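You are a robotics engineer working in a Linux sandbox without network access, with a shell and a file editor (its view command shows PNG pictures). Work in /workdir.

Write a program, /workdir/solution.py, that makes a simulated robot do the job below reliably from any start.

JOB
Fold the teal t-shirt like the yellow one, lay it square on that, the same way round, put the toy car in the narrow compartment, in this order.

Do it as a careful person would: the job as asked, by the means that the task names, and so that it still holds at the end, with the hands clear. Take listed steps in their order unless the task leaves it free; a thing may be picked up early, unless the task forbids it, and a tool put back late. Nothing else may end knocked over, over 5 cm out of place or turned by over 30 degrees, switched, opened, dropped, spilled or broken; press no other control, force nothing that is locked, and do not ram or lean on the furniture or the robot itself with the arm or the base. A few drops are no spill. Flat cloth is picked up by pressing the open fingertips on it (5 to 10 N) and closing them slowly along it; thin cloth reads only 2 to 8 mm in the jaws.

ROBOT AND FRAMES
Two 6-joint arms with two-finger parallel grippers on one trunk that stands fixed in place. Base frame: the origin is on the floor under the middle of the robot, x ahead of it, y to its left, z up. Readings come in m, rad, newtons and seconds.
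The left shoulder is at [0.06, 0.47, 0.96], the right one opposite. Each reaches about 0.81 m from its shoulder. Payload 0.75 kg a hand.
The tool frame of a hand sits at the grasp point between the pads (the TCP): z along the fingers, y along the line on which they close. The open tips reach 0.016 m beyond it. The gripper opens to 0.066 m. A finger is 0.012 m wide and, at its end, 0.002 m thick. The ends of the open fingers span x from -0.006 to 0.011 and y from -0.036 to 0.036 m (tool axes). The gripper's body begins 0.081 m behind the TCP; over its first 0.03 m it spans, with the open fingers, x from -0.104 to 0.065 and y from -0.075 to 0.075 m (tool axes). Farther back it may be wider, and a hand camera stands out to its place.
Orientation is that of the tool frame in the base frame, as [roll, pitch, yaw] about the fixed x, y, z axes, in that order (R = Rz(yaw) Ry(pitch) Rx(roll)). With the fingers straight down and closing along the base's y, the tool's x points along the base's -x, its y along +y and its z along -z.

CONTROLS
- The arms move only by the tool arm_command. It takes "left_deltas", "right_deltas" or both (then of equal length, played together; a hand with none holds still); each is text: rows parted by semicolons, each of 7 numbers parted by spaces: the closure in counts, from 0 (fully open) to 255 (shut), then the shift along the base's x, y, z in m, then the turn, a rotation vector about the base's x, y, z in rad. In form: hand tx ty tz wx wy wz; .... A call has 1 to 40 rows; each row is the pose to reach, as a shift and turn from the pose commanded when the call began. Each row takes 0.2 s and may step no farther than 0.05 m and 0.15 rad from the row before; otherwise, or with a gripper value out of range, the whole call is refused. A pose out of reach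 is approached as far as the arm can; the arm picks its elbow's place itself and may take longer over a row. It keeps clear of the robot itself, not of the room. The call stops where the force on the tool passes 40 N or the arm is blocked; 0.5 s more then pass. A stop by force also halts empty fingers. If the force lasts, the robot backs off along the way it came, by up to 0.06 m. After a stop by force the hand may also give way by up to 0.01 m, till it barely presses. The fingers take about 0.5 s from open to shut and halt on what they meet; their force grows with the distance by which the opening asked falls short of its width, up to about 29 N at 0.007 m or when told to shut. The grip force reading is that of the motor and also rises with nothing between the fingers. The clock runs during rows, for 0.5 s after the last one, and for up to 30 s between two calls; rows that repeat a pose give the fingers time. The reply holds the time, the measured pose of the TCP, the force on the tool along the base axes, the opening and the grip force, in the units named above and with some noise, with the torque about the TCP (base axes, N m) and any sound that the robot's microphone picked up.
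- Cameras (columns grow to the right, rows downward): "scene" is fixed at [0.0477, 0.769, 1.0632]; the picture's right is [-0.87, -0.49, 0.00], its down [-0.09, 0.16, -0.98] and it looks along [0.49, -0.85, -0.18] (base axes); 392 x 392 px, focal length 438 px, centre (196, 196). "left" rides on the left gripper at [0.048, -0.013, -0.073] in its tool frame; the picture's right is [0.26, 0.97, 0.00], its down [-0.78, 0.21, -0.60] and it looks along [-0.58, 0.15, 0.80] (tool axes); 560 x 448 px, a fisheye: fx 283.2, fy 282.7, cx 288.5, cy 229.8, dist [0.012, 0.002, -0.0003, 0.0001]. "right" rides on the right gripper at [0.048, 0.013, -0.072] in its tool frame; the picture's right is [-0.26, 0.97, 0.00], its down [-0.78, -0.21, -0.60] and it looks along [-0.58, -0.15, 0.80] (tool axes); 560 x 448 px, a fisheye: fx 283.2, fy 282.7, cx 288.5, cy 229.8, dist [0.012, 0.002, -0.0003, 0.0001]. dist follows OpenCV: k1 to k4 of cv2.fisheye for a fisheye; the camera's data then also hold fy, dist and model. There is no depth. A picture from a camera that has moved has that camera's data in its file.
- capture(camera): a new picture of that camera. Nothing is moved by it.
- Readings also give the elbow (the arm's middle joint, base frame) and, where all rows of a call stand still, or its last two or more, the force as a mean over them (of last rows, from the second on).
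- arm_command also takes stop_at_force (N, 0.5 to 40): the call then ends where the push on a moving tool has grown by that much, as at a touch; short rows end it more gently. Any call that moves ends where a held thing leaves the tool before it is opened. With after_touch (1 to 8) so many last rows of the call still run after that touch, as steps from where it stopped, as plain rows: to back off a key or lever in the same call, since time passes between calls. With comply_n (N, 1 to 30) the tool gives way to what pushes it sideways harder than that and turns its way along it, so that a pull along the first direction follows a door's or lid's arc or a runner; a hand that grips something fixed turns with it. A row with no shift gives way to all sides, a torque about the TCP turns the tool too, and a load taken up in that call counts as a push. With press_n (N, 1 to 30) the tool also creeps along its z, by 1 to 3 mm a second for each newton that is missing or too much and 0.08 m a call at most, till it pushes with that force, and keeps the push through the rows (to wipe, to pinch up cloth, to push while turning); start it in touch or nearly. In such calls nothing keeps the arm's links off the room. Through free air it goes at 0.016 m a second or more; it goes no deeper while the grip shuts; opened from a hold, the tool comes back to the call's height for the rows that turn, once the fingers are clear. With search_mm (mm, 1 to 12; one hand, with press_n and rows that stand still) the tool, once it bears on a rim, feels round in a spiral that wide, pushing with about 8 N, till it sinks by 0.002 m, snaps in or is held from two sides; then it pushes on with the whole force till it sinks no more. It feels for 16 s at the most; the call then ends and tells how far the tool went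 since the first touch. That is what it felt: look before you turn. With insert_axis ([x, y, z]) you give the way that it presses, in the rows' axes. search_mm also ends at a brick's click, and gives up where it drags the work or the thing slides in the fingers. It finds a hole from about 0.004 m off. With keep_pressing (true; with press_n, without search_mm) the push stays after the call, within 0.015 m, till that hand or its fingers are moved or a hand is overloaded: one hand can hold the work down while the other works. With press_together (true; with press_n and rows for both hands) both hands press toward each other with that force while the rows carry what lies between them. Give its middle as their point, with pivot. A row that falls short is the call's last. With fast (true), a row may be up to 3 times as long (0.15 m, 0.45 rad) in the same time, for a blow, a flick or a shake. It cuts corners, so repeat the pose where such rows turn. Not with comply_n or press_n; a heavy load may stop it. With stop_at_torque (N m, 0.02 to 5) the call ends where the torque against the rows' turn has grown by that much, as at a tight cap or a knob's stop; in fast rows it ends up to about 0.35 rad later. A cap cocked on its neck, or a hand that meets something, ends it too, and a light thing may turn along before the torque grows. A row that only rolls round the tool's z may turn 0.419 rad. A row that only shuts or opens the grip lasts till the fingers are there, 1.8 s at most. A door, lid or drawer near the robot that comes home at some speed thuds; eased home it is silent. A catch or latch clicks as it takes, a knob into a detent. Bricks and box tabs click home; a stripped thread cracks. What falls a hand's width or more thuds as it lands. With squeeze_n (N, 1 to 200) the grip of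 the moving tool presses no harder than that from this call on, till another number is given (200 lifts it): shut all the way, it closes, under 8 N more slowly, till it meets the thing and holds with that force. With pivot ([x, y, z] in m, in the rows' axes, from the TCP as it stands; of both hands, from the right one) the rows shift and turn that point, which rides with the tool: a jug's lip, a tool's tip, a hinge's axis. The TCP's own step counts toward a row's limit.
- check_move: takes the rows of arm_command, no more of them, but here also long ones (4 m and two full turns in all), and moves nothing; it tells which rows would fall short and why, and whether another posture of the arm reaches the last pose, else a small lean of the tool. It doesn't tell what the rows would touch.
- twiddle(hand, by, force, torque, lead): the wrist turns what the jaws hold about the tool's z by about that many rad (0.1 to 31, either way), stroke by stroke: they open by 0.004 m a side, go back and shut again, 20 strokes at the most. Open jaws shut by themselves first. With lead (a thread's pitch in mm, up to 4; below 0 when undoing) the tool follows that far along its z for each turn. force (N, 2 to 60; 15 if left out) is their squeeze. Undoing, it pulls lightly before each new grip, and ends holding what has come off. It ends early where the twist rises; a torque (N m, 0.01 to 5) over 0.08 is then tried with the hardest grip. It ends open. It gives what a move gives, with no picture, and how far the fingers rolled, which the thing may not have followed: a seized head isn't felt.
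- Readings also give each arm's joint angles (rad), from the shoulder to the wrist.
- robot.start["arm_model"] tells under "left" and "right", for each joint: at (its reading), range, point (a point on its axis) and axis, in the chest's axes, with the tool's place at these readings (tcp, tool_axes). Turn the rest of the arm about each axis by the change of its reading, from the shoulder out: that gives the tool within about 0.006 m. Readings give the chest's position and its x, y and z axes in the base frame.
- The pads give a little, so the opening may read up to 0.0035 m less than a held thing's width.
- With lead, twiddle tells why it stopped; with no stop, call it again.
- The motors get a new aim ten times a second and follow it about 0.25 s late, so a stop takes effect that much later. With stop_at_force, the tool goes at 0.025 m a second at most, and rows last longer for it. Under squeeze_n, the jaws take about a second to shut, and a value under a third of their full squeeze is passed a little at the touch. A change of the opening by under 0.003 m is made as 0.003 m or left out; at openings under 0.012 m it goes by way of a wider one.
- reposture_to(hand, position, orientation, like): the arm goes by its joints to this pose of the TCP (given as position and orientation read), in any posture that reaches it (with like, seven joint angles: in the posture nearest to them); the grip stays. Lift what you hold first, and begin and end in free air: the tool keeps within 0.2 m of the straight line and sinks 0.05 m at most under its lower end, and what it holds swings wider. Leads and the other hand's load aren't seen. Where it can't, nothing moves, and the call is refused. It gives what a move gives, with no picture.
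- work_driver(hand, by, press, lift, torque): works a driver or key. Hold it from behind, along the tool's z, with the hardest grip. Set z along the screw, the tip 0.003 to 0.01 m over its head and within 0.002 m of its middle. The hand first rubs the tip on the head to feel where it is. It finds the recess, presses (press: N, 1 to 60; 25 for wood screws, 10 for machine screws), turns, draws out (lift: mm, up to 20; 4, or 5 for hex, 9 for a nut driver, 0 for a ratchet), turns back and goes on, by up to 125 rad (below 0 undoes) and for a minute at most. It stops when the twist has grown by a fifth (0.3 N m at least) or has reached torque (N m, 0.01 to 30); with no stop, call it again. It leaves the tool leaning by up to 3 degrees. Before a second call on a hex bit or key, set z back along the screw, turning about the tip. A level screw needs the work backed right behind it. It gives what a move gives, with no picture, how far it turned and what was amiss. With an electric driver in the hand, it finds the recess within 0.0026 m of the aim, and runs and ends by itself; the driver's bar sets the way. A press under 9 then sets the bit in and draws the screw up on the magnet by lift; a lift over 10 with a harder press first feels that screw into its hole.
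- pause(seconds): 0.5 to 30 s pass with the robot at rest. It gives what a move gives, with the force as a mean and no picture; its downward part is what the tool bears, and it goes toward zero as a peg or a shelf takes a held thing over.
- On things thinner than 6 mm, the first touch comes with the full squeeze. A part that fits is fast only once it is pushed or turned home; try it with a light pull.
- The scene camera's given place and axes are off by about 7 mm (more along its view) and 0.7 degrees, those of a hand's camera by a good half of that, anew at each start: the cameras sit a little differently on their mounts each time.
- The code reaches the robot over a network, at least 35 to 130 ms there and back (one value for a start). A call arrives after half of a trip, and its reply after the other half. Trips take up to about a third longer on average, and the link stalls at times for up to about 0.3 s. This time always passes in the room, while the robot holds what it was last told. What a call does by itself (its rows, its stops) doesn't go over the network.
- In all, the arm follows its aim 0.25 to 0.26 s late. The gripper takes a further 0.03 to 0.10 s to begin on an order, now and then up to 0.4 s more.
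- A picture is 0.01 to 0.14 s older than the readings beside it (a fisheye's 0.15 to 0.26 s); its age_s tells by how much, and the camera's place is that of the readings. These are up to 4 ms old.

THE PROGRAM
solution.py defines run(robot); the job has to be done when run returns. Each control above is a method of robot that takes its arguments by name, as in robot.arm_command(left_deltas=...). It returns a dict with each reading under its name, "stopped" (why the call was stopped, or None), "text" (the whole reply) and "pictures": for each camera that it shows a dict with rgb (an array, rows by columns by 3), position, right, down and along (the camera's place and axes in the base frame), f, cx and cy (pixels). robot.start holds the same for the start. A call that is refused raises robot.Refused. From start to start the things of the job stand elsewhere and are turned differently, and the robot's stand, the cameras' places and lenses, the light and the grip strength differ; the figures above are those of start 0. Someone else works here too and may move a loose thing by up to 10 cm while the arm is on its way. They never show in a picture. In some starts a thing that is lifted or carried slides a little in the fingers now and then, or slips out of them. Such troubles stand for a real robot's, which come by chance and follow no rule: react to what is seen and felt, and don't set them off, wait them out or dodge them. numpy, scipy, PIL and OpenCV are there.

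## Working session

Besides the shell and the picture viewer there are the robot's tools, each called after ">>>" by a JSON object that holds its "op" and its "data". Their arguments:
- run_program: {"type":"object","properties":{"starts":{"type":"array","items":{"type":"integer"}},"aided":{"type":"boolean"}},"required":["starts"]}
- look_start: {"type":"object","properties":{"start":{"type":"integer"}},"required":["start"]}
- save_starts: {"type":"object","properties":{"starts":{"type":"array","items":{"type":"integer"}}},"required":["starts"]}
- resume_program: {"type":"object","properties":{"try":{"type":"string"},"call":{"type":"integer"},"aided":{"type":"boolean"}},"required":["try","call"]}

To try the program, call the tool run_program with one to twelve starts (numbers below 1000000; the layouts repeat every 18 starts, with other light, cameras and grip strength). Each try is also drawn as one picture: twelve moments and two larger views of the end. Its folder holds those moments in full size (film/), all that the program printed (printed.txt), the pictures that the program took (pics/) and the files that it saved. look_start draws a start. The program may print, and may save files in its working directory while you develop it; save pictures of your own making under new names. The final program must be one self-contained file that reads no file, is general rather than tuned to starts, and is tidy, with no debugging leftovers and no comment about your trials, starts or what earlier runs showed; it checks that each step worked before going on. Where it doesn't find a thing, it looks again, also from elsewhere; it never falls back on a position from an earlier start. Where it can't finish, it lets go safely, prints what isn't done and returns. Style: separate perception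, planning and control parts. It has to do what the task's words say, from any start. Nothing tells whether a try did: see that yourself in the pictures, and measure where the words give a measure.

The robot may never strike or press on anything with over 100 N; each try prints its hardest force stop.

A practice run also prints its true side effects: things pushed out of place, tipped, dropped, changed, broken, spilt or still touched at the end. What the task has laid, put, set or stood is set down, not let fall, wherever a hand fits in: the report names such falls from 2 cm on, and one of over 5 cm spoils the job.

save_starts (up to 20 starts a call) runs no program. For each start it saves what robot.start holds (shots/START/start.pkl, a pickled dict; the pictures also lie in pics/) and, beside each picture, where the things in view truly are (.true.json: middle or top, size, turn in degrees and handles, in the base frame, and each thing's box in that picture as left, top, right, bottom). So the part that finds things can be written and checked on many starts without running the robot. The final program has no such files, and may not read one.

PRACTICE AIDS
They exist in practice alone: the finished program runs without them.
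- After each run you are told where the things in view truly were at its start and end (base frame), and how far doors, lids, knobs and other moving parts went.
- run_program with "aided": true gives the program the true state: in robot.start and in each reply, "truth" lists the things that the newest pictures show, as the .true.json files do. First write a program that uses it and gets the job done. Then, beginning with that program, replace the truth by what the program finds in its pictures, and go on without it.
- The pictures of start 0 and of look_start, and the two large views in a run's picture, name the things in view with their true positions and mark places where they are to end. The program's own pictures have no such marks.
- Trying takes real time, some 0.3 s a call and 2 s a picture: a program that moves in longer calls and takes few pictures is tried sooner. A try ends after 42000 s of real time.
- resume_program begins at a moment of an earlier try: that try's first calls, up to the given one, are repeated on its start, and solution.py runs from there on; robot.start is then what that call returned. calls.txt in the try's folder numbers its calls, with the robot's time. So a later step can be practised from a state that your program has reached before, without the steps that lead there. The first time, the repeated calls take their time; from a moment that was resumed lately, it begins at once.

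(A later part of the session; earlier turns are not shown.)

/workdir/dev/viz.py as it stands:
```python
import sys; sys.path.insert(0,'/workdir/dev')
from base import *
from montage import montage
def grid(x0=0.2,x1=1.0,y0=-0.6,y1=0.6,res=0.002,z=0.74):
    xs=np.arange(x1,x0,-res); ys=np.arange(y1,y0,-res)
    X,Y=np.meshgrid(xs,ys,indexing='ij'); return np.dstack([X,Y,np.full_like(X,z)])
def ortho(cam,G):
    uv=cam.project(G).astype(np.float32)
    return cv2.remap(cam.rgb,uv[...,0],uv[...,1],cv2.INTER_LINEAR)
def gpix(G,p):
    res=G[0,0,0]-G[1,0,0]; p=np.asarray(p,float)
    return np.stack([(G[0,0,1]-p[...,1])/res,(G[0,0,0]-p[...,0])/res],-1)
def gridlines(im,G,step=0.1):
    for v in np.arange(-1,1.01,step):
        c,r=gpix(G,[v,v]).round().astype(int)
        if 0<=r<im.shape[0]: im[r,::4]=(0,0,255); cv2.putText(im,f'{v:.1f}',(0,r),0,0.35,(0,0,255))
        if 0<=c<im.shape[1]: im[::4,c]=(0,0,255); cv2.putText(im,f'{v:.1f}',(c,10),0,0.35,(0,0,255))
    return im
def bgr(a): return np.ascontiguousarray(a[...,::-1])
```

```bash
cd /workdir; cat src/b3_shirt.py; cat dev/tail.py; cat dev/pick.py | head -60; for s in 21 2; do echo == $s; grep NOTE runs/052_start$s/log.txt | cut -c1-160 | sed -n '18,62p'; done
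```

```text
# =====================================================================================
# Perception: the teal shirt
# =====================================================================================

Corner = namedtuple("Corner", "place inward sharpness")


class Shirt(namedtuple("Shirt", "outline star whole")):
    """The lying shirt: its outline (counter-clockwise, a point every 2 mm), the middle of its print
    if that shows, and whether all of the outline was in sight."""

    def block(self, direction):
        return block_around(self.outline, TABLE_Z).facing(direction)

    def fill(self):
        """The share of its block that it covers."""
        return cv2.contourArea(np.float32(self.outline)) / np.prod(self.block(0.0).size)

    def corners(self, side=0.03):
        """The outline's jutting corners; `sharpness` is the angle by which the outline turns there."""
        steps, outline = int(side / 0.002), self.outline
        before, after = outline - np.roll(outline, steps, 0), np.roll(outline, -steps, 0) - outline
        turn = wrap(np.arctan2(after[:, 1], after[:, 0]) - np.arctan2(before[:, 1], before[:, 0]))
        peaks = (turn == ndimage.maximum_filter1d(turn, 2 * steps, mode="wrap")) & (turn > rad(30))
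        return [Corner(outline[i], unit(unit(after[i]) - unit(before[i])), turn[i]) for i in np.nonzero(peaks)[0]]

    def corner_near(self, place):
        near = [c for c in self.corners(0.024) if c.sharpness > rad(45) and dist(c.place, place) < 0.035]
        return min(near, key=lambda c: dist(c.place, place), default=None)

    def nearest(self, place):
        return self.outline[np.argmin(np.linalg.norm(self.outline - place, axis=1))]

    def sides(self, block, ahead):
        """Its left and its right edge, so far ahead of the middle of its block."""
        local = block.local(self.outline)
        across = local[np.abs(local[:, 0] - ahead) < 0.005, 1]
        return block.at([(ahead, across.max()), (ahead, across.min())])


def find_shirt(views, height):
    """The shirt whose edges lie at this height over the table, or None."""
    plan = Plan(TABLE_Z + height, (0.1, -0.55), (0.95, 0.7), 0.002)
    share, seen = plan.blend(views, lambda view: coloured(view, "teal"))
    outlines = plan.patches(cv2.morphologyEx((share > 0.7).astype(np.uint8), cv2.MORPH_CLOSE, disc(2)), 0.006)
    if not outlines:
        return None
    outline = outlines[0] if cv2.contourArea(np.float32(outlines[0]), True) > 0 else outlines[0][::-1]
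    outline = ndimage.gaussian_filter1d(outline, 1.0, axis=0, mode="wrap")
    run = np.r_[0, np.cumsum(np.linalg.norm(np.roll(outline, -1, 0) - outline, axis=1))]
    outline = np.c_[tuple(np.interp(np.arange(0, run[-1], 0.002), run[:-1], line, period=run[-1])
                          for line in outline.T)]
    rim = cv2.dilate(plan.filled(outline), disc(4)) - cv2.erode(plan.filled(outline), disc(1))
    return Shirt(outline, star_centre(views, outline, TABLE_Z + height), bool(seen[rim > 0].all()))


def hanging_ends(views, holder):
    """The ends of the hanging shirt, the lowest first: for each, its middle 2 cm above its tip."""
    offsets = np.arange(-0.14, 0.141, 0.004)
    heights = np.arange(holder[2] - 0.5, holder[2] - 0.15, 0.004)
    space = np.stack(np.meshgrid(holder[0] + offsets, holder[1] + offsets, heights, indexing="ij"), -1)
    possible, witnesses = np.ones(space.shape[:3], bool), np.zeros(space.shape[:3])
    for view in views:
        pixels = view.project(space.reshape(-1, len(heights), 3))
        teal = cv2.dilate(coloured(view, "teal").astype(np.uint8), disc(1))
        teal, seen = (sample(image, pixels).reshape(possible.shape) > 0.5 for image in (teal, ~view.hidden))
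        possible &= teal | ~seen
        witnesses += teal
    labels, count = ndimage.label(possible & (witnesses >= 2))
    if not count:
        return []
    cloth = labels == 1 + np.argmax(np.bincount(labels.ravel())[1:])
    underside = np.where(cloth.any(2), cloth.argmax(2), len(heights))
    ends = []
    for level in range(underside.min(), underside.min() + 12):
        lobes = ndimage.label(underside <= level + 5, np.ones((3, 3)))[0]
        for lobe in np.unique(lobes[underside == level]):
            if underside[lobes == lobe].min() == level:
                ends.append(np.append(space[lobes == lobe, 0, :2].mean(0), heights[0] + 0.004 * level + 0.016))
    return ends


# The shirt's pattern: across from its middle line, and up from its hem.
HEM_CORNER, ARMPIT, SLEEVE_TIP, SHOULDER = np.array([(0.135, 0.0), (0.146, 0.217), (0.231, 0.272), (0.128, 0.332)])
SLEEVE = [ARMPIT, (0.182, 0.202), SLEEVE_TIP, SHOULDER]
COLLAR = [(0.056, 0.368), (0.05, 0.376), (0.025, 0.364), (0.0, 0.362)]
MIRROR = np.array([-1.0, 1.0])


def stitched(corners):
    """Points every 6 mm along a line through the corners."""
    corners = np.array(corners, float)
    return np.concatenate([np.linspace(a, b, int(dist(a, b) / 0.006) + 1, endpoint=False)
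                           for a, b in zip(corners, corners[1:])])


OPEN_SLEEVE = stitched([(0.144, 0.18)] + SLEEVE + COLLAR[:1])
OPEN_SIDE = stitched([(0.0, 0.0), HEM_CORNER] + SLEEVE + COLLAR)
OPEN_TOP = stitched([(0.142, 0.14)] + SLEEVE + COLLAR + [MIRROR * p for p in COLLAR[-2::-1] + [SHOULDER]])


class Lie(namedtuple("Lie", "origin angle fit")):
    """How the pattern lies on the table, and the share of it that the outline bears out."""

    def axes(self):
        return np.array([along(self.angle), perp(along(self.angle))])

    def table(self, points):
        return self.origin + np.asarray(points) @ self.axes()

    def pattern(self, places):
        return (np.asarray(places)[..., :2] - self.origin) @ self.axes().T


def fit_pattern(shirt, part, tip=SLEEVE_TIP):
    """Where a part of the pattern fits the shirt's outline best; `tip` is a corner of that part."""
    tree = cKDTree(shirt.outline)

    def gaps(x):
        return tree.query(Lie(x[:2], x[2], 0).table(part))[0]

    tries = [np.append(corner.place - Lie(0.0, angle, 0).table(tip), angle)
             for corner in shirt.corners() for angle in rad(np.arange(0, 360, 6))]
    tries.sort(key=lambda x: np.minimum(gaps(x), 0.025).sum())
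    fits = [minimize(lambda x: np.log1p((gaps(x) / 0.005) ** 2).sum(), x, method="Nelder-Mead",
                     options={"initial_simplex": x + np.r_[np.zeros((1, 3)), np.diag([0.01, 0.01, 0.06])],
                              "xatol": 3e-4, "fatol": 0.1}) for x in tries[:4]]
    if not fits:
        return Lie(np.zeros(2), 0.0, 0.0)
    x = min(fits, key=lambda fit: fit.fun).x
    return Lie(x[:2], wrap(x[2]), float(np.mean(gaps(x) < 0.012)))


def open_sleeve_tips(shirt):
    """The corners that are the tips of sleeves lying flat, that of the shirt's own right sleeve first."""
    tips = []
    for side in (np.ones(2), MIRROR) if shirt.star is None else (MIRROR, np.ones(2)):
        lie = fit_pattern(shirt, OPEN_SLEEVE * side, SLEEVE_TIP * side)
        if lie.fit > 0.95:
            tips.append(shirt.corner_near(lie.table(SLEEVE_TIP * side)))
    return [tip for tip in tips if tip]


def folded_edge(shirt, lie):
    """How far from the middle line the side opposite the open one ends, from the hem to the shoulder."""
    points = lie.pattern(shirt.outline)
    return np.array([-points[np.abs(points[:, 1] - up) < 0.004, 0].min(initial=0.0)
                     for up in np.linspace(0.03, 0.32, 16)])


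# ===================================================================== DEV HARNESS (not part of the final program)
import os, glob, pickle, time, sys, traceback
np.set_printoptions(suppress=True, linewidth=200, precision=4)
_T0 = time.time(); _SHOTS = []; _SNAPS = []; _JOB = [None]
OPTS = dict(scene=False, stop=None, first=None)
def log(*a):
    with open('log.txt', 'a') as f: print(*a, file=f)
def note(*a): log('NOTE', *a)
_print = print
def print(*a, **k):
    _print(*a, **k)
    if not k: log('NOTE PRINT', *a)
def freeze(x):
    if isinstance(x, tuple) and hasattr(x, '_fields'): return ('NT', type(x).__name__, [freeze(v) for v in x])
    if isinstance(x, (Room, Plan)): return ('OB', type(x).__name__, freeze(vars(x)))
    if isinstance(x, dict): return {k: freeze(v) for k, v in x.items()}
    if isinstance(x, list): return [freeze(v) for v in x]
    return x
def thaw(x):
    if isinstance(x, tuple) and len(x) == 3 and isinstance(x[0], str) and x[0] == 'NT': return globals()[x[1]](*[thaw(v) for v in x[2]])
    if isinstance(x, tuple) and len(x) == 3 and isinstance(x[0], str) and x[0] == 'OB':
        o = object.__new__(globals()[x[1]]); vars(o).update(thaw(x[2])); return o
    if isinstance(x, dict): return {k: thaw(v) for k, v in x.items()}
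    if isinstance(x, list): return [thaw(v) for v in x]
    return x
class Proxy:
    def __init__(s, robot):
        s.r = robot; s.Refused = robot.Refused; s.start = dict(robot.start); s.n = 0; s.t = s.start['time_s']
        if 'arm_model' not in s.start:
            first = pickle.load(open('/workdir/shots/0/start.pkl', 'rb'))
            s.start['arm_model'] = first['arm_model']; s.start.setdefault('chest position', first['chest position'])
    def shot(s, camera, o):
        b = _JOB[0].hands
        _SHOTS.append(dict(side=camera, pic=o['pictures'][camera], truth=o.get('truth'), read={k: tuple(v) for k, v in b.read.items()}, w=dict(b.width),
                           errors=b.arms[camera].errors.copy() if camera in HANDS else None, t=s.t))
        T = [t for t in o.get('truth') or [] if t['name'].startswith('teal')]
        log(f'  shot {len(_SHOTS)-1} {camera}', *([T[0].get(k) for k in ('own_corners', 'neck', 'top_z')] if T else []))
    def scene(s):
        s.n += 1; s.shot('scene', s.r.capture(camera='scene'))
    def __getattr__(s, name):
        def call(**k):
            o = getattr(s.r, name)(**k); s.n += 1; s.t = o.get('time_s', s.t); s.last = o
            if name == 'capture': s.shot(k['camera'], o)
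            return o
        return call
def _flush(): pickle.dump(_SHOTS, open('log.pkl', 'wb'))
_play = Body.play
def _logged_play(b, paths, openings=None):
    try: _play(b, paths, openings)
    finally:
        o = getattr(b.robot, 'last', None)
        for h in paths if o and 'text' in o else ():
            P = b.pose(h)
            log(f"  #{b.robot.n} t={b.robot.t:.1f} ({time.time()-_T0:.0f}s) {sys._getframe(2).f_code.co_name.replace("_filmed_move","move")} {h} tip={P.tip.round(4)} e={((P.tip-b.aim[h].tip)*1000).round(1)} eR={np.degrees(rotvec(P.R@b.aim[h].R.T)).round(1)} w={b.width[h]} m={min(b.arms[h].margin(p) for p in paths[h]):.2f} F={o.get(h+'_wrist_force')}")
Body.play = _logged_play
_early = early_end
def early_end(reply):
    r = _early(reply)
    if r: note('STOP', reply['time_s'], r[:160])
    return r
def _noting(name, show):
    f = globals()[name]
    def g(*a, **k):
        r = f(*a, **k)
        try: note(name, show(r, *a))
        except Exception as e: note(name, 'show failed', e)
        return r
    globals()[name] = g
def _blk(b): return b and f'c={b.centre.round(3)} yaw={np.degrees(b.yaw):.0f} size={np.round(b.size,3)}'
_noting('find_shirt', lambda r, v, *a: r and f'n={len(v)} shot={len(_SHOTS)-1} {_blk(r.block(0.0))} fill={r.fill():.2f} star={r.star} whole={r.whole}')
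_noting('fit_pattern', lambda r, *a: f'{r.origin.round(3)} {np.degrees(r.angle):.0f} fit={r.fit:.2f}')
_noting('folded_edge', lambda r, *a: (r * 1000).round().astype(int))
_noting('hanging_ends', lambda r, v, h: (np.round(r, 3).tolist(), h.round(3)))
_noting('corner_to_lift', lambda r, *a: r and (r.place.round(3), round(np.degrees(r.sharpness))))
for _n in ('find_pile', 'find_box', 'find_car', 'find_compartment', 'box_for_laying', 'parking_place', 'handover_place'): _noting(_n, lambda r, *a: _blk(r))
_noting('calibrate', lambda r, *a: np.round(r, 4)); 
_set_opening = Body.set_opening
def _logged_set(b, hands, opening, rows=1):
    _set_opening(b, hands, opening, rows)
    if opening == SHUT: note('SHUT', {h: (b.width[h], b.pose(h).tip.round(3).tolist()) for h in hands})
Body.set_opening = _logged_set
_scoop = Hands.scoop
def _logged_scoop(b, *a, **k):
    try: return _scoop(b, *a, **k)
    finally: note('SCOOP', {h: (b.width[h], b.pose(h).tip.round(3).tolist()) for h in HANDS})
Hands.scoop = _logged_scoop
class Halt(Exception): pass
def _staged(name):
    f = getattr(Job, name)
    def g(job):
        b = job.hands; _flush()
        state = dict(step=name, t=b.robot.t, job=freeze({k: v for k, v in vars(job).items() if k not in ('robot', 'hands', 'arms')}),
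                     hands=freeze({k: v for k, v in vars(b).items() if k not in ('robot', 'arms')}), errors={h: b.arms[h].errors for h in HANDS},
                     model=b.robot.start['arm_model'], chest=b.robot.start['chest position'])
        _SNAPS.append(state); pickle.dump(_SNAPS, open('snaps.pkl', 'wb'))
        note(f'STEP {name} after call {b.robot.n} t={b.robot.t:.1f} real={time.time()-_T0:.0f}')
        if OPTS['stop'] and OPTS['stop'](name, [s['step'] for s in _SNAPS]): raise Halt()
        return f(job)
    g.__name__ = name; setattr(Job, name, g)
STEPS = [n for n in ('survey', 'spread', 'fetch', 'fold_side', 'fold_across', 'lay_on_pile', 'check_pile', 'stow_car', 'tidy_up') if hasattr(Job, n)]
def run(robot):
    for n in STEPS: _staged(n)
    note('CLOCK', time.strftime('%H:%M:%S'), os.cpu_count())
    robot = Proxy(robot); s = os.getcwd().split('start')[-1]; snap = None
    if robot.t > 0:
        for f in sorted(glob.glob(f'/workdir/runs/*_start{s}/snaps.pkl'))[::-1]:
            for x in pickle.load(open(f, 'rb')):
                if snap is None and abs(x['t'] - robot.t) < 0.6 and all(dist(x['hands']['read'][h][2][0], robot.start[h + '_position']) < 0.02 for h in HANDS):
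                    snap = x; note('resumed from', f, x['step'], x['t']); robot.start['arm_model'] = x['model']; robot.start['chest position'] = x['chest']
    job = _JOB[0] = Job(robot); step = 'survey'
    if snap:
        vars(job).update(thaw(snap['job'])); vars(job.hands).update(thaw(snap['hands'])); step = snap['step']
        for h in HANDS: job.arms[h].errors = snap['errors'][h]
    try:
        step = OPTS['first'] or step
        if step != 'tidy_up': job.work(getattr(job, step))
        job.work(job.tidy_up, 4)
        print('undone', job.undone)
    except Halt: print('halted')
    except Exception: print(traceback.format_exc()[-1500:])
    finally: _flush()
_move = Body.move
def _filmed_move(b, step=0.028, turn=0.1, opening=None, **ways):
    caller = sys._getframe(1).f_code.co_name
    cuts = OPTS['scene'] and len(ways) == 2 and OPTS['scene'].get(caller)
    if not cuts: return _move(b, step, turn, opening, **ways)
    for lo, hi in zip([0] + cuts, cuts + [99]):
        _move(b, step, turn, opening, **{h: w[lo:hi] for h, w in ways.items()}); b.robot.scene()
Body.move = _filmed_move
"""python3 dev/pick.py cols N  RUN_startS:id:t[cx,cy,half,z] | RUN:id:c[x0,y0,size] | RUN:id:r"""
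from tv import *
N=int(sys.argv[2]); ims=[]; lab=[]; C={}
for s in sys.argv[3:]:
    run,i,k=s.split(':'); p=runpath(run)
    if p not in C: C[p]=pickle.load(open(p+'/log.pkl','rb'))
    if int(i)>=len(C[p]): continue
    r=C[p][int(i)]; a=eval(k[1:] or '0')
    if k[0]=='t': im=topview(r,grid(a[0]-a[2],a[0]+a[2],a[1]-a[2],a[1]+a[2],2*a[2]/N,a[3]))
    else:
        a=a or ([0,0,392] if r['side']=='scene' else [56,0,448]); im=cv2.resize(bgr(r['pic']['rgb'])[a[1]:a[1]+a[2],a[0]:a[0]+a[2]],(N,N),interpolation=cv2.INTER_CUBIC)
    ims.append(im[:N,:N]); lab.append(f'{run}:{i}')
montage(ims,int(sys.argv[1]),'/workdir/dev/t.png',1,lab)
== 21
NOTE find_shirt n=1 shot=20 c=[0.413 0.213] yaw=-1 size=[0.298 0.382] fill=0.61 star=[0.3966 0.2249] whole=False
NOTE fit_pattern [0.207 0.064] -49 fit=1.00
NOTE SHUT {'left': (0.0032, [0.524, 0.199, 0.742])}
NOTE STEP fold_side after call 67 t=122.0 real=1262
NOTE find_shirt n=1 shot=21 c=[0.424 0.122] yaw=-5 size=[0.316 0.37 ] fill=0.72 star=None whole=False
NOTE find_shirt n=2 shot=22 c=[0.418 0.12 ] yaw=-8 size=[0.319 0.37 ] fill=0.72 star=None whole=True
NOTE fit_pattern [ 0.337 -0.057] -4 fit=1.00
NOTE folded_edge [74 77 81 82 81 81 80 80 83 84 84 84 84 83 84 83]
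NOTE SHUT {'left': (0.0048, [0.561, 0.208, 0.742])}
NOTE SHUT {'right': (0.0047, [0.459, -0.057, 0.743])}
NOTE STEP fold_across after call 83 t=155.2 real=1687
NOTE find_shirt n=1 shot=23 c=[0.352 0.119] yaw=-3 size=[0.159 0.371] fill=0.92 star=None whole=True
NOTE find_shirt n=2 shot=24 c=[0.352 0.119] yaw=-3 size=[0.16  0.371] fill=0.92 star=None whole=True
NOTE STEP fold_across after call 94 t=178.8 real=1827
NOTE find_shirt n=1 shot=25 c=[0.457 0.135] yaw=-11 size=[0.37  0.167] fill=0.89 star=None whole=True
NOTE find_shirt n=2 shot=26 c=[0.458 0.135] yaw=-11 size=[0.368 0.166] fill=0.90 star=None whole=True
NOTE SCOOP {'left': (0.0046, [0.367, 0.207, 0.746]), 'right': (0.006, [0.35, 0.104, 0.754])}
NOTE STEP lay_on_pile after call 107 t=208.3 real=2195
NOTE find_box c=[ 0.611 -0.282] yaw=15 size=[0.306 0.211]
NOTE find_pile c=[ 0.638 -0.274] yaw=14 size=[0.178 0.163]
NOTE find_compartment c=[ 0.494 -0.313] yaw=15 size=[0.06  0.208]
NOTE find_shirt n=1 shot=29 c=[0.453 0.124] yaw=4 size=[0.196 0.164] fill=0.85 star=[0.4481 0.1243] whole=True
NOTE find_shirt n=2 shot=30 c=[0.453 0.124] yaw=4 size=[0.196 0.164] fill=0.84 star=[0.4484 0.124 ] whole=True
NOTE box_for_laying c=[ 0.405 -0.22 ] yaw=15 size=[0.308 0.214]
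NOTE find_car c=[ 0.376 -0.193] yaw=142 size=[0.074 0.041]
NOTE parking_place c=[ 0.341 -0.064] yaw=0 size=[0.074 0.041]
NOTE find_car c=[ 0.378 -0.196] yaw=143 size=[0.074 0.041]
NOTE SHUT {'right': (0.0, [0.375, -0.194, 0.752])}
NOTE PRINT Trouble in lay_on_pile: the car was not caught
NOTE STEP lay_on_pile after call 135 t=257.1 real=2268
NOTE find_box c=[ 0.612 -0.282] yaw=15 size=[0.306 0.212]
NOTE find_pile c=[ 0.639 -0.274] yaw=14 size=[0.178 0.162]
NOTE find_compartment c=[ 0.495 -0.313] yaw=15 size=[0.06  0.208]
NOTE find_shirt n=1 shot=35 c=[0.454 0.126] yaw=3 size=[0.195 0.166] fill=0.84 star=[0.4455 0.1261] whole=True
NOTE find_shirt n=2 shot=36 c=[0.453 0.125] yaw=4 size=[0.197 0.163] fill=0.84 star=[0.4458 0.1249] whole=True
NOTE box_for_laying c=[ 0.4  -0.23] yaw=20 size=[0.308 0.214]
NOTE find_car c=[ 0.427 -0.16 ] yaw=141 size=[0.074 0.041]
NOTE parking_place c=[ 0.345 -0.072] yaw=0 size=[0.074 0.041]
NOTE find_car c=[ 0.428 -0.165] yaw=138 size=[0.074 0.041]
NOTE STOP 290.3 stopped in row 3 (right hand): the held thing left the tool; the commanded pose is now the measured one
NOTE SHUT {'right': (0.0269, [0.43, -0.162, 0.755])}
NOTE find_car c=[ 0.342 -0.074] yaw=180 size=[0.074 0.041]
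NOTE parking_place c=[ 0.341 -0.072] yaw=0 size=[0.074 0.041]
NOTE SHUT {'right': (0.0027, [0.465, -0.319, 0.795])}
NOTE STEP lay_on_pile after call 175 t=318.7 real=2367
== 2
NOTE find_shirt n=1 shot=20 c=[0.436 0.227] yaw=1 size=[0.292 0.402] fill=0.64 star=[0.4146 0.2329] whole=False
NOTE fit_pattern [0.228 0.079] -51 fit=1.00
NOTE SHUT {'left': (0.0048, [0.55, 0.198, 0.743])}
NOTE STEP fold_side after call 67 t=119.8 real=1242
NOTE find_shirt n=1 shot=21 c=[0.441 0.117] yaw=-8 size=[0.288 0.386] fill=0.79 star=None whole=False
NOTE find_shirt n=2 shot=22 c=[0.439 0.116] yaw=-9 size=[0.288 0.387] fill=0.79 star=None whole=False
NOTE find_shirt n=3 shot=23 c=[0.439 0.116] yaw=-9 size=[0.288 0.387] fill=0.79 star=None whole=False
NOTE find_shirt n=4 shot=24 c=[0.439 0.116] yaw=-9 size=[0.288 0.388] fill=0.79 star=None whole=False
NOTE find_shirt n=5 shot=25 c=[0.439 0.116] yaw=-9 size=[0.288 0.388] fill=0.79 star=None whole=True
NOTE fit_pattern [ 0.369 -0.059] -7 fit=0.89
NOTE folded_edge [72 78 81 83 86 88 90 91 91 92 93 92 92 91 92 90]
NOTE SHUT {'left': (0.0028, [0.586, 0.18, 0.745])}
NOTE SHUT {'right': (0.0036, [0.49, -0.07, 0.743])}
NOTE STEP fold_across after call 92 t=162.4 real=1669
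NOTE find_shirt n=1 shot=26 c=[0.385 0.116] yaw=-7 size=[0.172 0.387] fill=0.86 star=None whole=True
NOTE find_shirt n=2 shot=27 c=[0.385 0.116] yaw=-7 size=[0.171 0.387] fill=0.86 star=None whole=True
NOTE STEP fold_across after call 103 t=185.4 real=1843
NOTE find_shirt n=1 shot=28 c=[0.495 0.129] yaw=-16 size=[0.381 0.171] fill=0.87 star=None whole=True
NOTE find_shirt n=2 shot=29 c=[0.495 0.129] yaw=-16 size=[0.381 0.171] fill=0.87 star=None whole=True
NOTE SCOOP {'left': (0.0036, [0.413, 0.219, 0.746]), 'right': (0.0059, [0.377, 0.098, 0.745])}
NOTE STEP lay_on_pile after call 116 t=213.4 real=2170
NOTE find_box c=[ 0.626 -0.291] yaw=-2 size=[0.31  0.215]
NOTE find_pile c=[ 0.653 -0.292] yaw=-3 size=[0.179 0.162]
NOTE find_compartment c=[ 0.504 -0.286] yaw=-2 size=[0.059 0.21 ]
NOTE find_shirt n=1 shot=32 c=[0.448 0.122] yaw=-3 size=[0.178 0.202] fill=0.85 star=[0.4355 0.1326] whole=True
NOTE find_shirt n=2 shot=33 c=[0.448 0.121] yaw=-3 size=[0.178 0.2  ] fill=0.86 star=[0.4353 0.1319] whole=True
NOTE box_for_laying c=[ 0.4   -0.235] yaw=20 size=[0.31  0.216]
NOTE find_car c=[ 0.421 -0.145] yaw=89 size=[0.074 0.041]
NOTE parking_place c=[ 0.336 -0.024] yaw=60 size=[0.074 0.041]
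NOTE find_car c=[ 0.419 -0.149] yaw=88 size=[0.074 0.041]
NOTE SHUT {'right': (0.0269, [0.418, -0.148, 0.754])}
NOTE find_car c=[ 0.338 -0.022] yaw=55 size=[0.074 0.041]
NOTE parking_place c=[ 0.336 -0.024] yaw=60 size=[0.074 0.041]
NOTE SHUT {'right': (0.0028, [0.47, -0.287, 0.783])}
NOTE STEP lay_on_pile after call 155 t=279.4 real=2274
NOTE find_box c=[ 0.398 -0.238] yaw=19 size=[0.309 0.213]
NOTE find_pile c=[ 0.425 -0.228] yaw=18 size=[0.179 0.163]
NOTE find_compartment c=[ 0.283 -0.278] yaw=19 size=[0.061 0.21 ]
NOTE find_shirt n=1 shot=39 c=[0.448 0.122] yaw=-3 size=[0.177 0.201] fill=0.86 star=[0.4353 0.133 ] whole=True
NOTE find_shirt n=2 shot=40 c=[0.447 0.121] yaw=-4 size=[0.177 0.2  ] fill=0.86 star=[0.4355 0.1327] whole=True
NOTE box_for_laying c=[ 0.398 -0.238] yaw=19 size=[0.31  0.216]
NOTE SCOOP {'left': (0.0081, [0.466, 0.172, 0.749]), 'right': (0.0053, [0.462, 0.067, 0.749])}
NOTE STEP check_pile after call 176 t=319.9 real=2834
NOTE find_box c=[ 0.395 -0.228] yaw=21 size=[0.309 0.213]
NOTE find_shirt n=1 shot=43 c=[ 0.416 -0.203] yaw=13 size=[0.168 0.199] fill=0.89 star=[ 0.4087 -0.1962] whole=False
```

```bash
cd /workdir; cat dev/tv.py | head -50; python3 dev/pick.py 4 390 '052_start19:21:t[0.48,0.12,0.24,0.744]' '052_start28:29:t[0.48,0.12,0.24,0.744]' '052_start18:25:t[0.48,0.12,0.24,0.744]' '052_start2:25:t[0.44,0.12,0.24,0.744]' '052_start13:28:t[0.48,0.12,0.24,0.744]' '052_start21:22:t[0.42,0.12,0.24,0.744]' '052_start23:29:t[0.42,0.12,0.24,0.744]' '052_start6:22:t[0.42,0.12,0.24,0.744]'
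```

```text
"""top views: python3 dev/tv.py RUN ids [x0,x1,y0,y1,res,z] [cols]"""
from h import *
from viz import grid,gpix,gridlines,bgr
def runpath(a):
    if a=='-': return sorted(glob.glob('/workdir/runs/*'))[-1]
    return sorted(glob.glob(f"/workdir/runs/{a}") or glob.glob(f"/workdir/runs/{a}*"))[-1]
def topview(r,G):
    c=cam_of(r); uv=c.project(G).astype(np.float32); im=gridlines(bgr(cv2.remap(c.rgb,uv[...,0]-0.5,uv[...,1]-0.5,cv2.INTER_LINEAR)),G)
    t=teal(r)
    if t and 'own_corners' in t:
        for k,p in enumerate(t['own_corners']+[t['neck']]):
            u=gpix(G,p).astype(int); cv2.circle(im,tuple(u),2,(0,0,255),-1); cv2.putText(im,str(k),tuple(u+5),0,0.4,(0,0,255),1)
    return im
if __name__=='__main__':
    G=grid(*(eval(sys.argv[3]) if len(sys.argv)>3 and sys.argv[3]!='-' else (0.26,0.78,-0.15,0.5,0.0012,0.748))); ims=[]; lab=[]
    for run in sys.argv[1].split(','):
        L=pickle.load(open(runpath(run)+'/log.pkl','rb'))
        for i in (range(len(L)) if sys.argv[2]=='all' else sys.argv[2].split(',')):
            raw=str(i).startswith('r'); i=int(str(i).lstrip('r')); r=L[i]
            im=bgr(r['pic']['rgb']) if raw or r['side']=='scene' else topview(r,G)
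            if im.shape[0]>G.shape[0]: k=G.shape[0]/im.shape[0]; im=cv2.resize(im,None,fx=k,fy=k,interpolation=cv2.INTER_AREA)
            ims.append(im); lab.append(f'{run}:{i}')
    montage(ims,min(len(ims),int(sys.argv[4]) if len(sys.argv)>4 else 3),'/workdir/dev/t.png',1,lab)
```

View /workdir/dev/t.png

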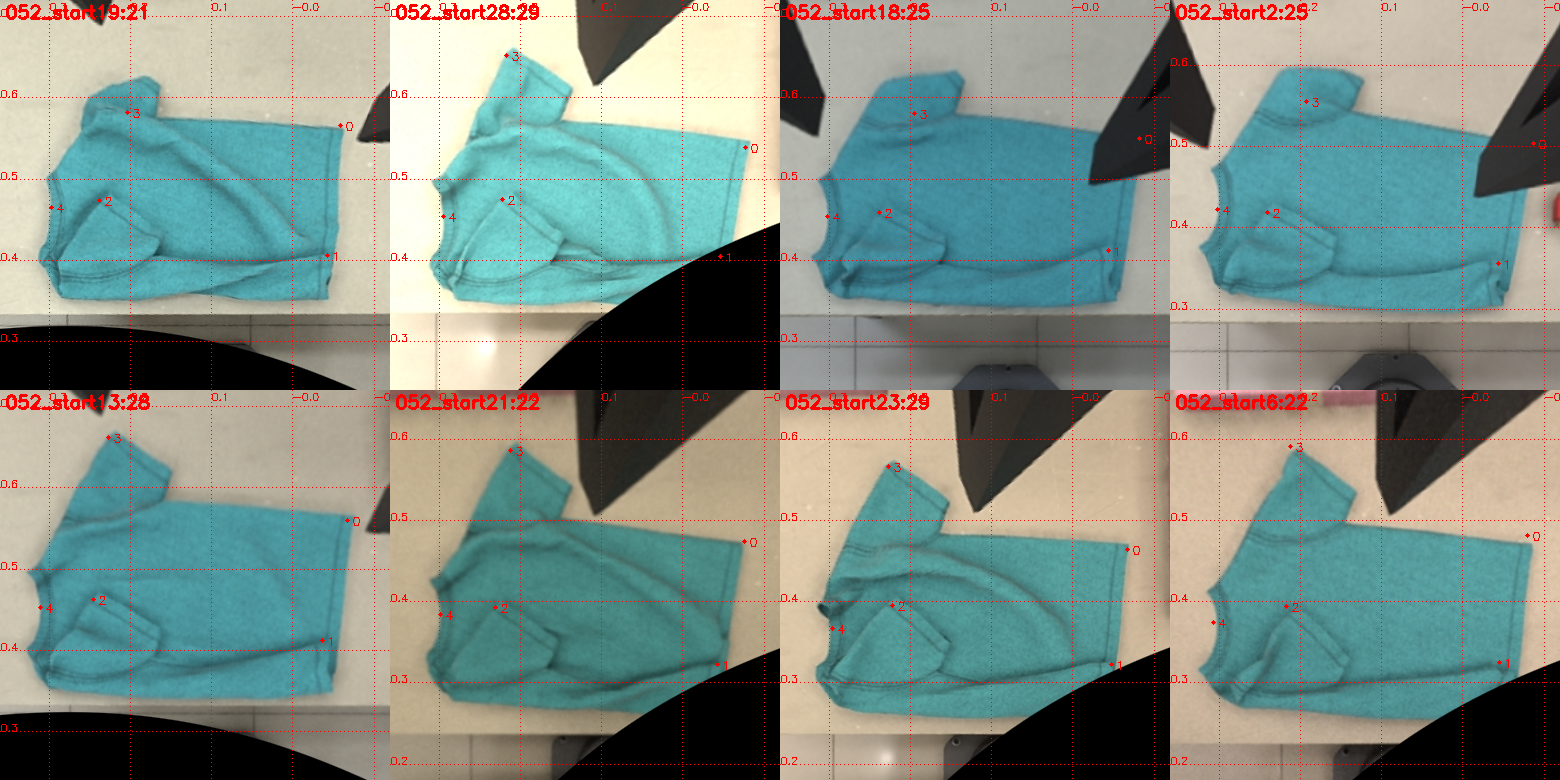

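```bash
cd /workdir; grep -h "find_shirt" runs/052_start2/log.txt | tail -3; python3 dev/pick.py 4 390 '052_start23:33:t[0.45,0.13,0.22,0.748]' '052_start23:37:t[0.46,0.13,0.14,0.758]' '052_start23:48:t[0.44,-0.2,0.14,0.81]' '052_start13:48:t[0.43,-0.22,0.14,0.81]' '052_start6:26:t[0.45,0.13,0.22,0.748]' '052_start6:30:t[0.45,0.13,0.14,0.758]' '052_start6:41:t[0.44,-0.21,0.14,0.81]' '052_start18:46:t[0.43,-0.22,0.14,0.81]' '052_start2:29:t[0.49,0.13,0.22,0.748]' '052_start2:33:t[0.45,0.13,0.14,0.758]' '052_start2:44:t[0.425,-0.22,0.14,0.81]' '052_start21:47:t[0.43,-0.22,0.14,0.81]'
```

```text
NOTE find_shirt n=3 shot=45 c=[ 0.417 -0.202] yaw=12 size=[0.166 0.2  ] fill=0.89 star=[ 0.4086 -0.196 ] whole=False
NOTE find_shirt n=4 shot=46 c=[ 0.417 -0.202] yaw=12 size=[0.167 0.201] fill=0.89 star=[ 0.4084 -0.1962] whole=False
NOTE find_shirt n=5 shot=47 c=[ 0.417 -0.202] yaw=12 size=[0.168 0.201] fill=0.89 star=[ 0.4086 -0.197 ] whole=False
```

View /workdir/dev/t.png

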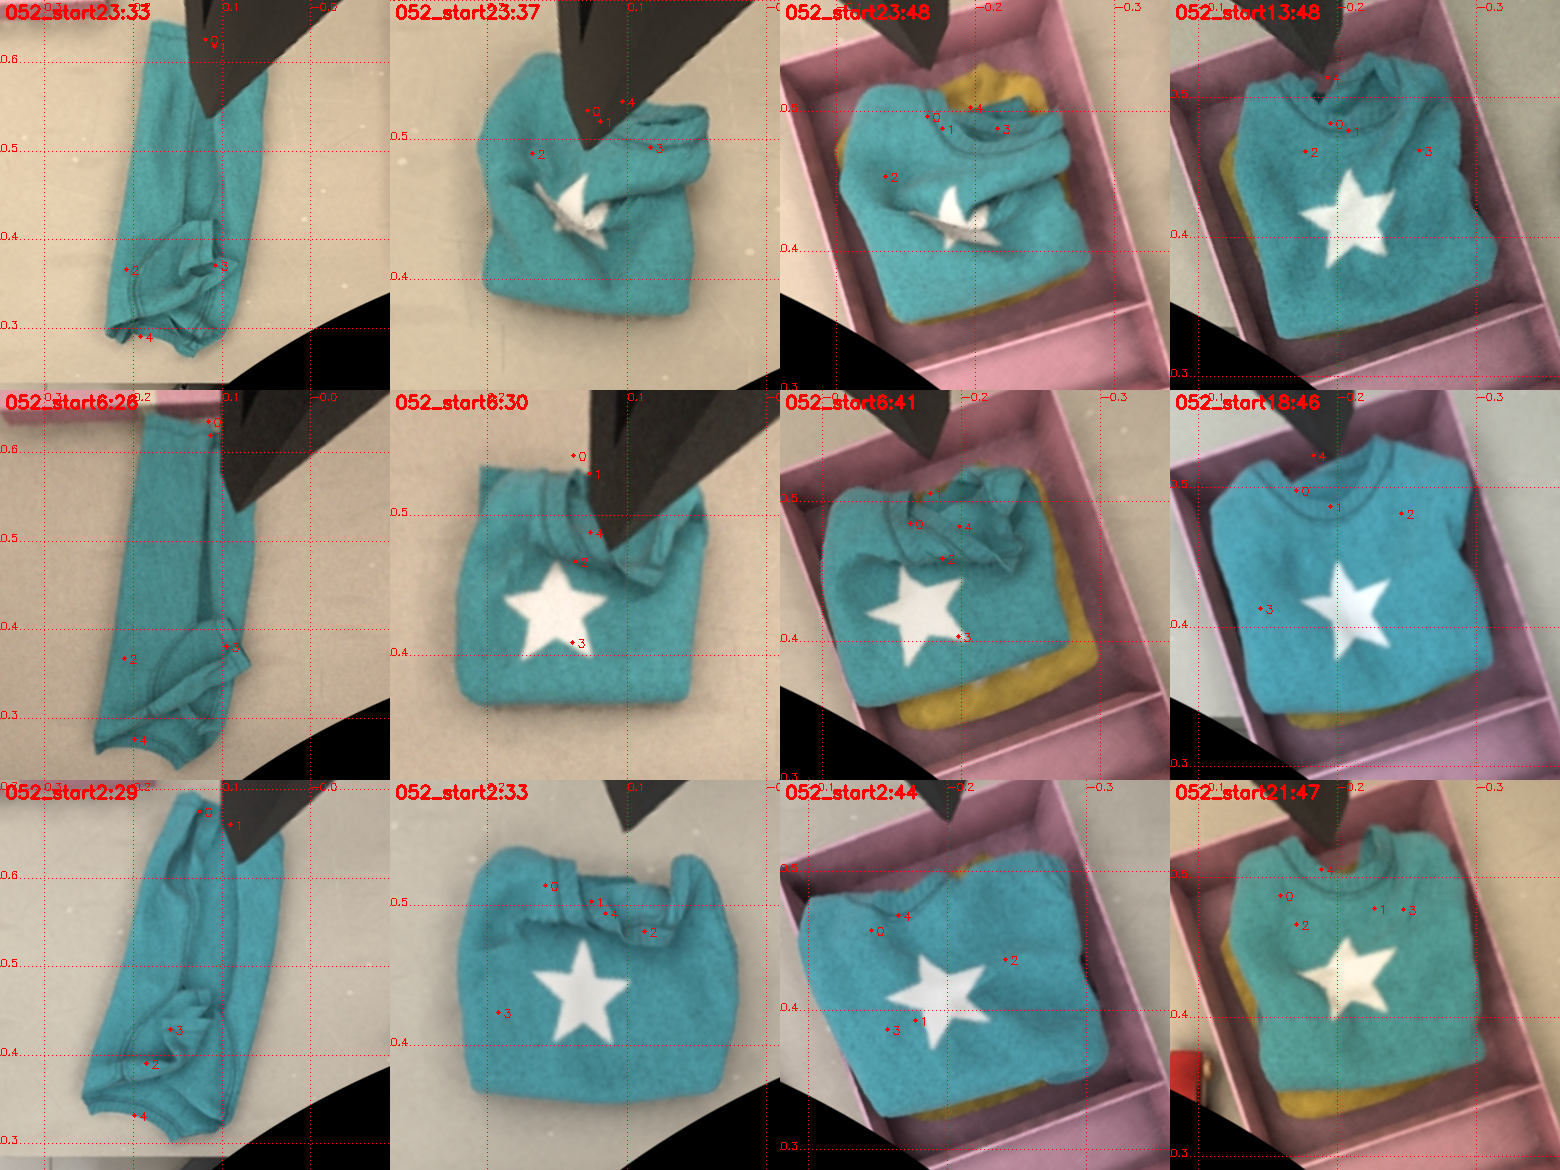

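```bash
cd /workdir; for s in 23 6; do echo == $s; grep -B9 -A22 "40 N" runs/052_start$s/log.txt | cut -c1-190; done
```

```text
== 23
NOTE STEP fold_across after call 123 t=206.2 real=1791
  #124 t=208.8 (1795s) views_of left tip=[0.3451 0.1126 1.1271] e=[ 0.8 -2.3 -5.5] eR=[-0.1  0.2 -0.2] w=0.0654 m=0.16 F=[7.8, -9.1, 2.9]
  shot 32 left [[0.625, 0.118, 0.75], [0.617, 0.108, 0.747], [0.366, 0.207, 0.746], [0.371, 0.107, 0.766]] [0.29, 0.191, 0.746] 0.779
NOTE find_shirt n=1 shot=32 c=[0.454 0.134] yaw=-9 size=[0.364 0.148] fill=0.90 star=None whole=True
  #127 t=212.1 (1802s) views_of left tip=[0.3533 0.1482 1.1251] e=[ 1.1 -2.1 -5.9] eR=[ 0.5  0.4 -0.2] w=0.0654 m=0.17 F=[16.3, -17.1, 13.4]
  shot 33 left [[0.625, 0.118, 0.75], [0.617, 0.108, 0.747], [0.366, 0.207, 0.746], [0.371, 0.107, 0.766]] [0.29, 0.191, 0.746] 0.779
NOTE find_shirt n=2 shot=33 c=[0.454 0.134] yaw=-9 size=[0.364 0.148] fill=0.90 star=None whole=True
  #130 t=217.7 (1812s) scoop left tip=[0.3695 0.2238 0.783 ] e=[-0.2  0.4 -1.5] eR=[ 0.3 -0.1 -0. ] w=0.0454 m=0.27 F=[3.3, 1.7, 5.6]
  #130 t=217.7 (1812s) scoop right tip=[0.3435 0.0769 0.7781] e=[-2.6 -2.5 -6.4] eR=[-0.6  0.5 -0.1] w=0.0448 m=0.26 F=[-5.6, -8.9, 6.1]
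NOTE STOP 219.4 stopped in row 3 (left hand): the force on the tool passed its limit at 40 N (the readings are from after the stop); the commanded pose is now the measured one
  #131 t=219.4 (1826s) move left tip=[0.3706 0.2212 0.7577] e=[0. 0. 0.] eR=[0. 0. 0.] w=0.0448 m=0.65 F=[3.4, 0.2, 4.0]
  #131 t=219.4 (1826s) move right tip=[0.347  0.0843 0.7556] e=[0. 0. 0.] eR=[0. 0. 0.] w=0.0446 m=0.22 F=[-1.9, -5.0, 4.5]
  #132 t=221.0 (1852s) move left tip=[0.3688 0.1818 0.764 ] e=[ 5.6 -2.   3.3] eR=[-0.1 -0.7  0.5] w=0.0454 m=0.63 F=[-7.7, 4.4, 4.3]
  #132 t=221.0 (1852s) move right tip=[0.3557 0.1218 0.769 ] e=[ 3.2  2.9 10.5] eR=[ 0.9 -0.7 -0.2] w=0.0448 m=0.23 F=[-9.7, -15.9, 5.0]
  #133 t=223.1 (1903s) _logged_scoop left tip=[0.3667 0.1972 0.7553] e=[ 0.7 -3.7  4.8] eR=[-0.3 -0.1  0.2] w=0.0051 m=0.63 F=[6.3, -7.8, -6.3]
  #133 t=223.1 (1903s) _logged_scoop right tip=[0.3524 0.1077 0.759 ] e=[ 2.7  5.9 10.7] eR=[ 1.3 -0.6 -0.2] w=0.0038 m=0.25 F=[7.4, 16.1, -4.2]
NOTE SCOOP {'left': (0.0051, [0.367, 0.197, 0.755]), 'right': (0.0038, [0.352, 0.108, 0.759])}
NOTE STOP 230.1 right hand out of reach, approached as far as the arm can: row 32 (row 32: joint 6 at its end (1 is at the shoulder); short by 0.008 m and 0.052 rad)
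  #135 t=231.1 (2098s) move left tip=[0.4787 0.1715 0.7772] e=[-1.3 -9.8  7.2] eR=[ 0.3  0.1 -2. ] w=0.0047 m=0.45 F=[1.3, -5.6, 4.6]
  #135 t=231.1 (2098s) move right tip=[0.4801 0.0737 0.7779] e=[0.1 5.1 7.9] eR=[ 0.8 -0.5  0. ] w=0.004 m=0.11 F=[3.1, 10.4, 3.7]
  #136 t=232.9 (2136s) _logged_set left tip=[0.4811 0.1782 0.7733] e=[ 1.1 -3.2  3.3] eR=[ 0.9  0.7 -0.9] w=0.0399 m=0.52 F=[0.6, -1.0, 3.5]
  #136 t=232.9 (2136s) _logged_set right tip=[0.4871 0.0632 0.7688] e=[ 7.1 -5.5 -1.2] eR=[ 0.2 -0.1 -1.3] w=0.0403 m=0.13 F=[6.8, 5.1, 1.8]
  #137 t=235.3 (2173s) move left tip=[0.4841 0.2126 0.9069] e=[ 4.1 -0.8 -1.4] eR=[ 1.1  0.5 -0.6] w=0.0399 m=0.56 F=[0.0, -0.9, -9.2]
  #137 t=235.3 (2173s) move right tip=[0.4892 0.0288 0.9063] e=[11.6 -6.5 -0.9] eR=[-0.2 -2.9  2. ] w=0.0403 m=0.01 F=[-1.0, 0.2, -7.2]
NOTE STEP lay_on_pile after call 139 t=240.1 real=2184
  #140 t=241.5 (2186s) make_room_for left tip=[0.332  0.4187 1.0463] e=[ 1.9 -1.3 -3.7] eR=[ 0.   0.6 -0. ] w=0.0659 m=0.56 F=[11.5, -3.1, 5.3]
  #141 t=243.1 (2188s) views_of right tip=[ 0.4826 -0.2074  1.0709] e=[-0.9 -0.2 -1.8] eR=[-0.5 -0.1 -0.1] w=0.0659 m=0.30 F=[-19.8, -13.3, -13.6]
  shot 34 right [[0.521, 0.128, 0.749], [0.513, 0.119, 0.746], [0.49, 0.168, 0.773], [0.494, 0.083, 0.756]] [0.527, 0.103, 0.77] 0.806
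  #144 t=246.2 (2193s) views_of right tip=[ 0.4949 -0.2577  1.0647] e=[ 2.4 -0.8 -6.4] eR=[-0.5  0.3 -0.3] w=0.0659 m=0.30 F=[13.3, 6.9, 3.6]
  shot 35 right [[0.521, 0.128, 0.749], [0.513, 0.119, 0.746], [0.49, 0.168, 0.773], [0.494, 0.083, 0.756]] [0.527, 0.103, 0.77] 0.806
NOTE find_box c=[ 0.534 -0.232] yaw=1 size=[0.305 0.211]
NOTE find_pile c=[ 0.558 -0.231] yaw=0 size=[0.172 0.161]
== 6
NOTE STEP fold_across after call 94 t=173.7 real=1814
  #95 t=176.4 (1817s) views_of left tip=[0.3412 0.113  1.1294] e=[ 0.1 -2.1 -3.2] eR=[ 0.1 -0.1 -0.3] w=0.0661 m=0.17 F=[4.7, -4.4, -1.4]
  shot 25 left [[0.635, 0.115, 0.758], [0.619, 0.112, 0.753], [0.367, 0.209, 0.748], [0.381, 0.095, 0.773]] [0.276, 0.198, 0.742] 0.779
NOTE find_shirt n=1 shot=25 c=[0.44  0.143] yaw=-9 size=[0.39  0.157] fill=0.83 star=None whole=False
  #98 t=179.6 (1823s) views_of left tip=[0.3506 0.148  1.1254] e=[ 1.7 -2.4 -5.6] eR=[ 0.3  0.5 -0.2] w=0.0661 m=0.18 F=[14.3, -16.8, 15.0]
  shot 26 left [[0.635, 0.115, 0.758], [0.619, 0.112, 0.753], [0.367, 0.209, 0.748], [0.381, 0.095, 0.773]] [0.276, 0.198, 0.742] 0.779
NOTE find_shirt n=2 shot=26 c=[0.44 0.14] yaw=-9 size=[0.386 0.154] fill=0.83 star=None whole=True
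  #101 t=185.0 (1830s) scoop left tip=[0.3448 0.2294 0.7836] e=[-0.7 -1.5 -0.8] eR=[ 0.2 -0.  -0.1] w=0.0451 m=0.28 F=[3.4, 1.3, 3.9]
  #101 t=185.0 (1830s) scoop right tip=[0.3211 0.0927 0.7814] e=[-2.3 -1.5 -3.1] eR=[-0.6 -0.   0. ] w=0.0445 m=0.23 F=[-0.6, -3.0, 4.4]
NOTE STOP 186.7 stopped in row 3 (left hand): the force on the tool passed its limit at 40 N (the readings are from after the stop); the commanded pose is now the measured one
  #102 t=186.7 (1833s) move left tip=[0.3455 0.2283 0.756 ] e=[0. 0. 0.] eR=[0. 0. 0.] w=0.0445 m=0.63 F=[0.6, -0.2, 3.7]
  #102 t=186.7 (1833s) move right tip=[0.3238 0.0999 0.7534] e=[0. 0. 0.] eR=[0. 0. 0.] w=0.0445 m=0.19 F=[2.6, 4.2, -1.1]
  #103 t=188.4 (1856s) move left tip=[0.3431 0.1908 0.7608] e=[ 3.9 -0.6  1.8] eR=[-0.1 -1.   0.1] w=0.0451 m=0.60 F=[-5.9, 4.8, 3.3]
  #103 t=188.4 (1856s) move right tip=[0.3316 0.1355 0.7653] e=[1.8 1.9 8.9] eR=[ 0.8 -0.7 -0.1] w=0.0445 m=0.20 F=[-9.7, -16.7, 6.2]
  #104 t=190.4 (1900s) _logged_scoop left tip=[0.3447 0.2078 0.7521] e=[ 2.9 -0.6  3.4] eR=[-0.2 -0.5  0.2] w=0.0039 m=0.60 F=[5.9, -4.0, -7.6]
  #104 t=190.4 (1900s) _logged_scoop right tip=[0.3294 0.118  0.7515] e=[2.4 1.4 5.4] eR=[ 0.5 -0.5 -0.1] w=0.0028 m=0.22 F=[8.5, 16.7, -4.2]
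NOTE SCOOP {'left': (0.0039, [0.345, 0.208, 0.752]), 'right': (0.0028, [0.329, 0.118, 0.752])}
  #105 t=198.0 (2075s) move left tip=[0.4809 0.1815 0.7733] e=[ 0.9 -0.1  3.3] eR=[ 0.9  0.2 -1. ] w=0.0039 m=0.45 F=[3.8, -0.6, 4.0]
  #105 t=198.0 (2075s) move right tip=[0.481  0.07   0.7768] e=[1.  1.6 6.8] eR=[-2.2 -0.3  0.4] w=0.0028 m=0.11 F=[6.3, 4.1, 2.5]
  #106 t=199.4 (2103s) _logged_set left tip=[0.48   0.1808 0.7714] e=[-0.  -0.8  1.4] eR=[ 1.   0.6 -0.7] w=0.0398 m=0.52 F=[-2.1, 2.1, 4.0]
  #106 t=199.4 (2103s) _logged_set right tip=[0.4797 0.0696 0.7748] e=[-0.3  1.2  4.8] eR=[-2.3  0.1  0.3] w=0.04 m=0.13 F=[-1.6, -1.7, 3.4]
NOTE STOP 201.4 right hand out of reach, approached as far as the arm can: row 7 (row 7: joint 6 at its end (1 is at the shoulder); short by 0.01 m and 0.017 rad)
  #108 t=202.5 (2142s) move left tip=[0.4844 0.2136 0.9062] e=[ 4.4 -0.1 -2.1] eR=[ 1.2  0.6 -0.5] w=0.0398 m=0.56 F=[-0.4, -1.1, -8.0]
  #108 t=202.5 (2142s) move right tip=[0.4845 0.0381 0.9364] e=[ 6.9  3.  29.3] eR=[ 1.5 -3.9  1.9] w=0.04 m=0.01 F=[-2.3, -0.9, -8.0]
NOTE STEP lay_on_pile after call 110 t=207.3 real=2148
  #111 t=208.7 (2150s) make_room_for left tip=[0.3305 0.4189 1.0476] e=[ 0.4 -1.2 -2.4] eR=[-0.1  0.3 -0. ] w=0.0658 m=0.54 F=[9.5, -1.7, 5.0]
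  #112 t=210.3 (2153s) views_of right tip=[ 0.5192 -0.323   1.0682] e=[ 1.7 -0.7 -2.7] eR=[-0.3  0.4 -0.2] w=0.0661 m=0.32 F=[-23.1, -7.5, -13.8]
  shot 27 right [[0.543, 0.138, 0.757], [0.53, 0.127, 0.752], [0.467, 0.137, 0.754], [0.409, 0.139, 0.767]] [0.488, 0.126, 0.78] 0.799
  #115 t=213.4 (2158s) views_of right tip=[ 0.5185 -0.3796  1.0647] e=[ 2.4 -1.1 -6.3] eR=[-0.3  0.5 -0.2] w=0.0661 m=0.33 F=[25.1, 5.2, 10.2]
  shot 28 right [[0.543, 0.138, 0.757], [0.53, 0.127, 0.752], [0.467, 0.137, 0.754], [0.409, 0.139, 0.767]] [0.488, 0.126, 0.78] 0.799
NOTE find_box c=[ 0.556 -0.354] yaw=-17 size=[0.311 0.214]
NOTE find_pile c=[ 0.583 -0.363] yaw=-17 size=[0.182 0.163]
```

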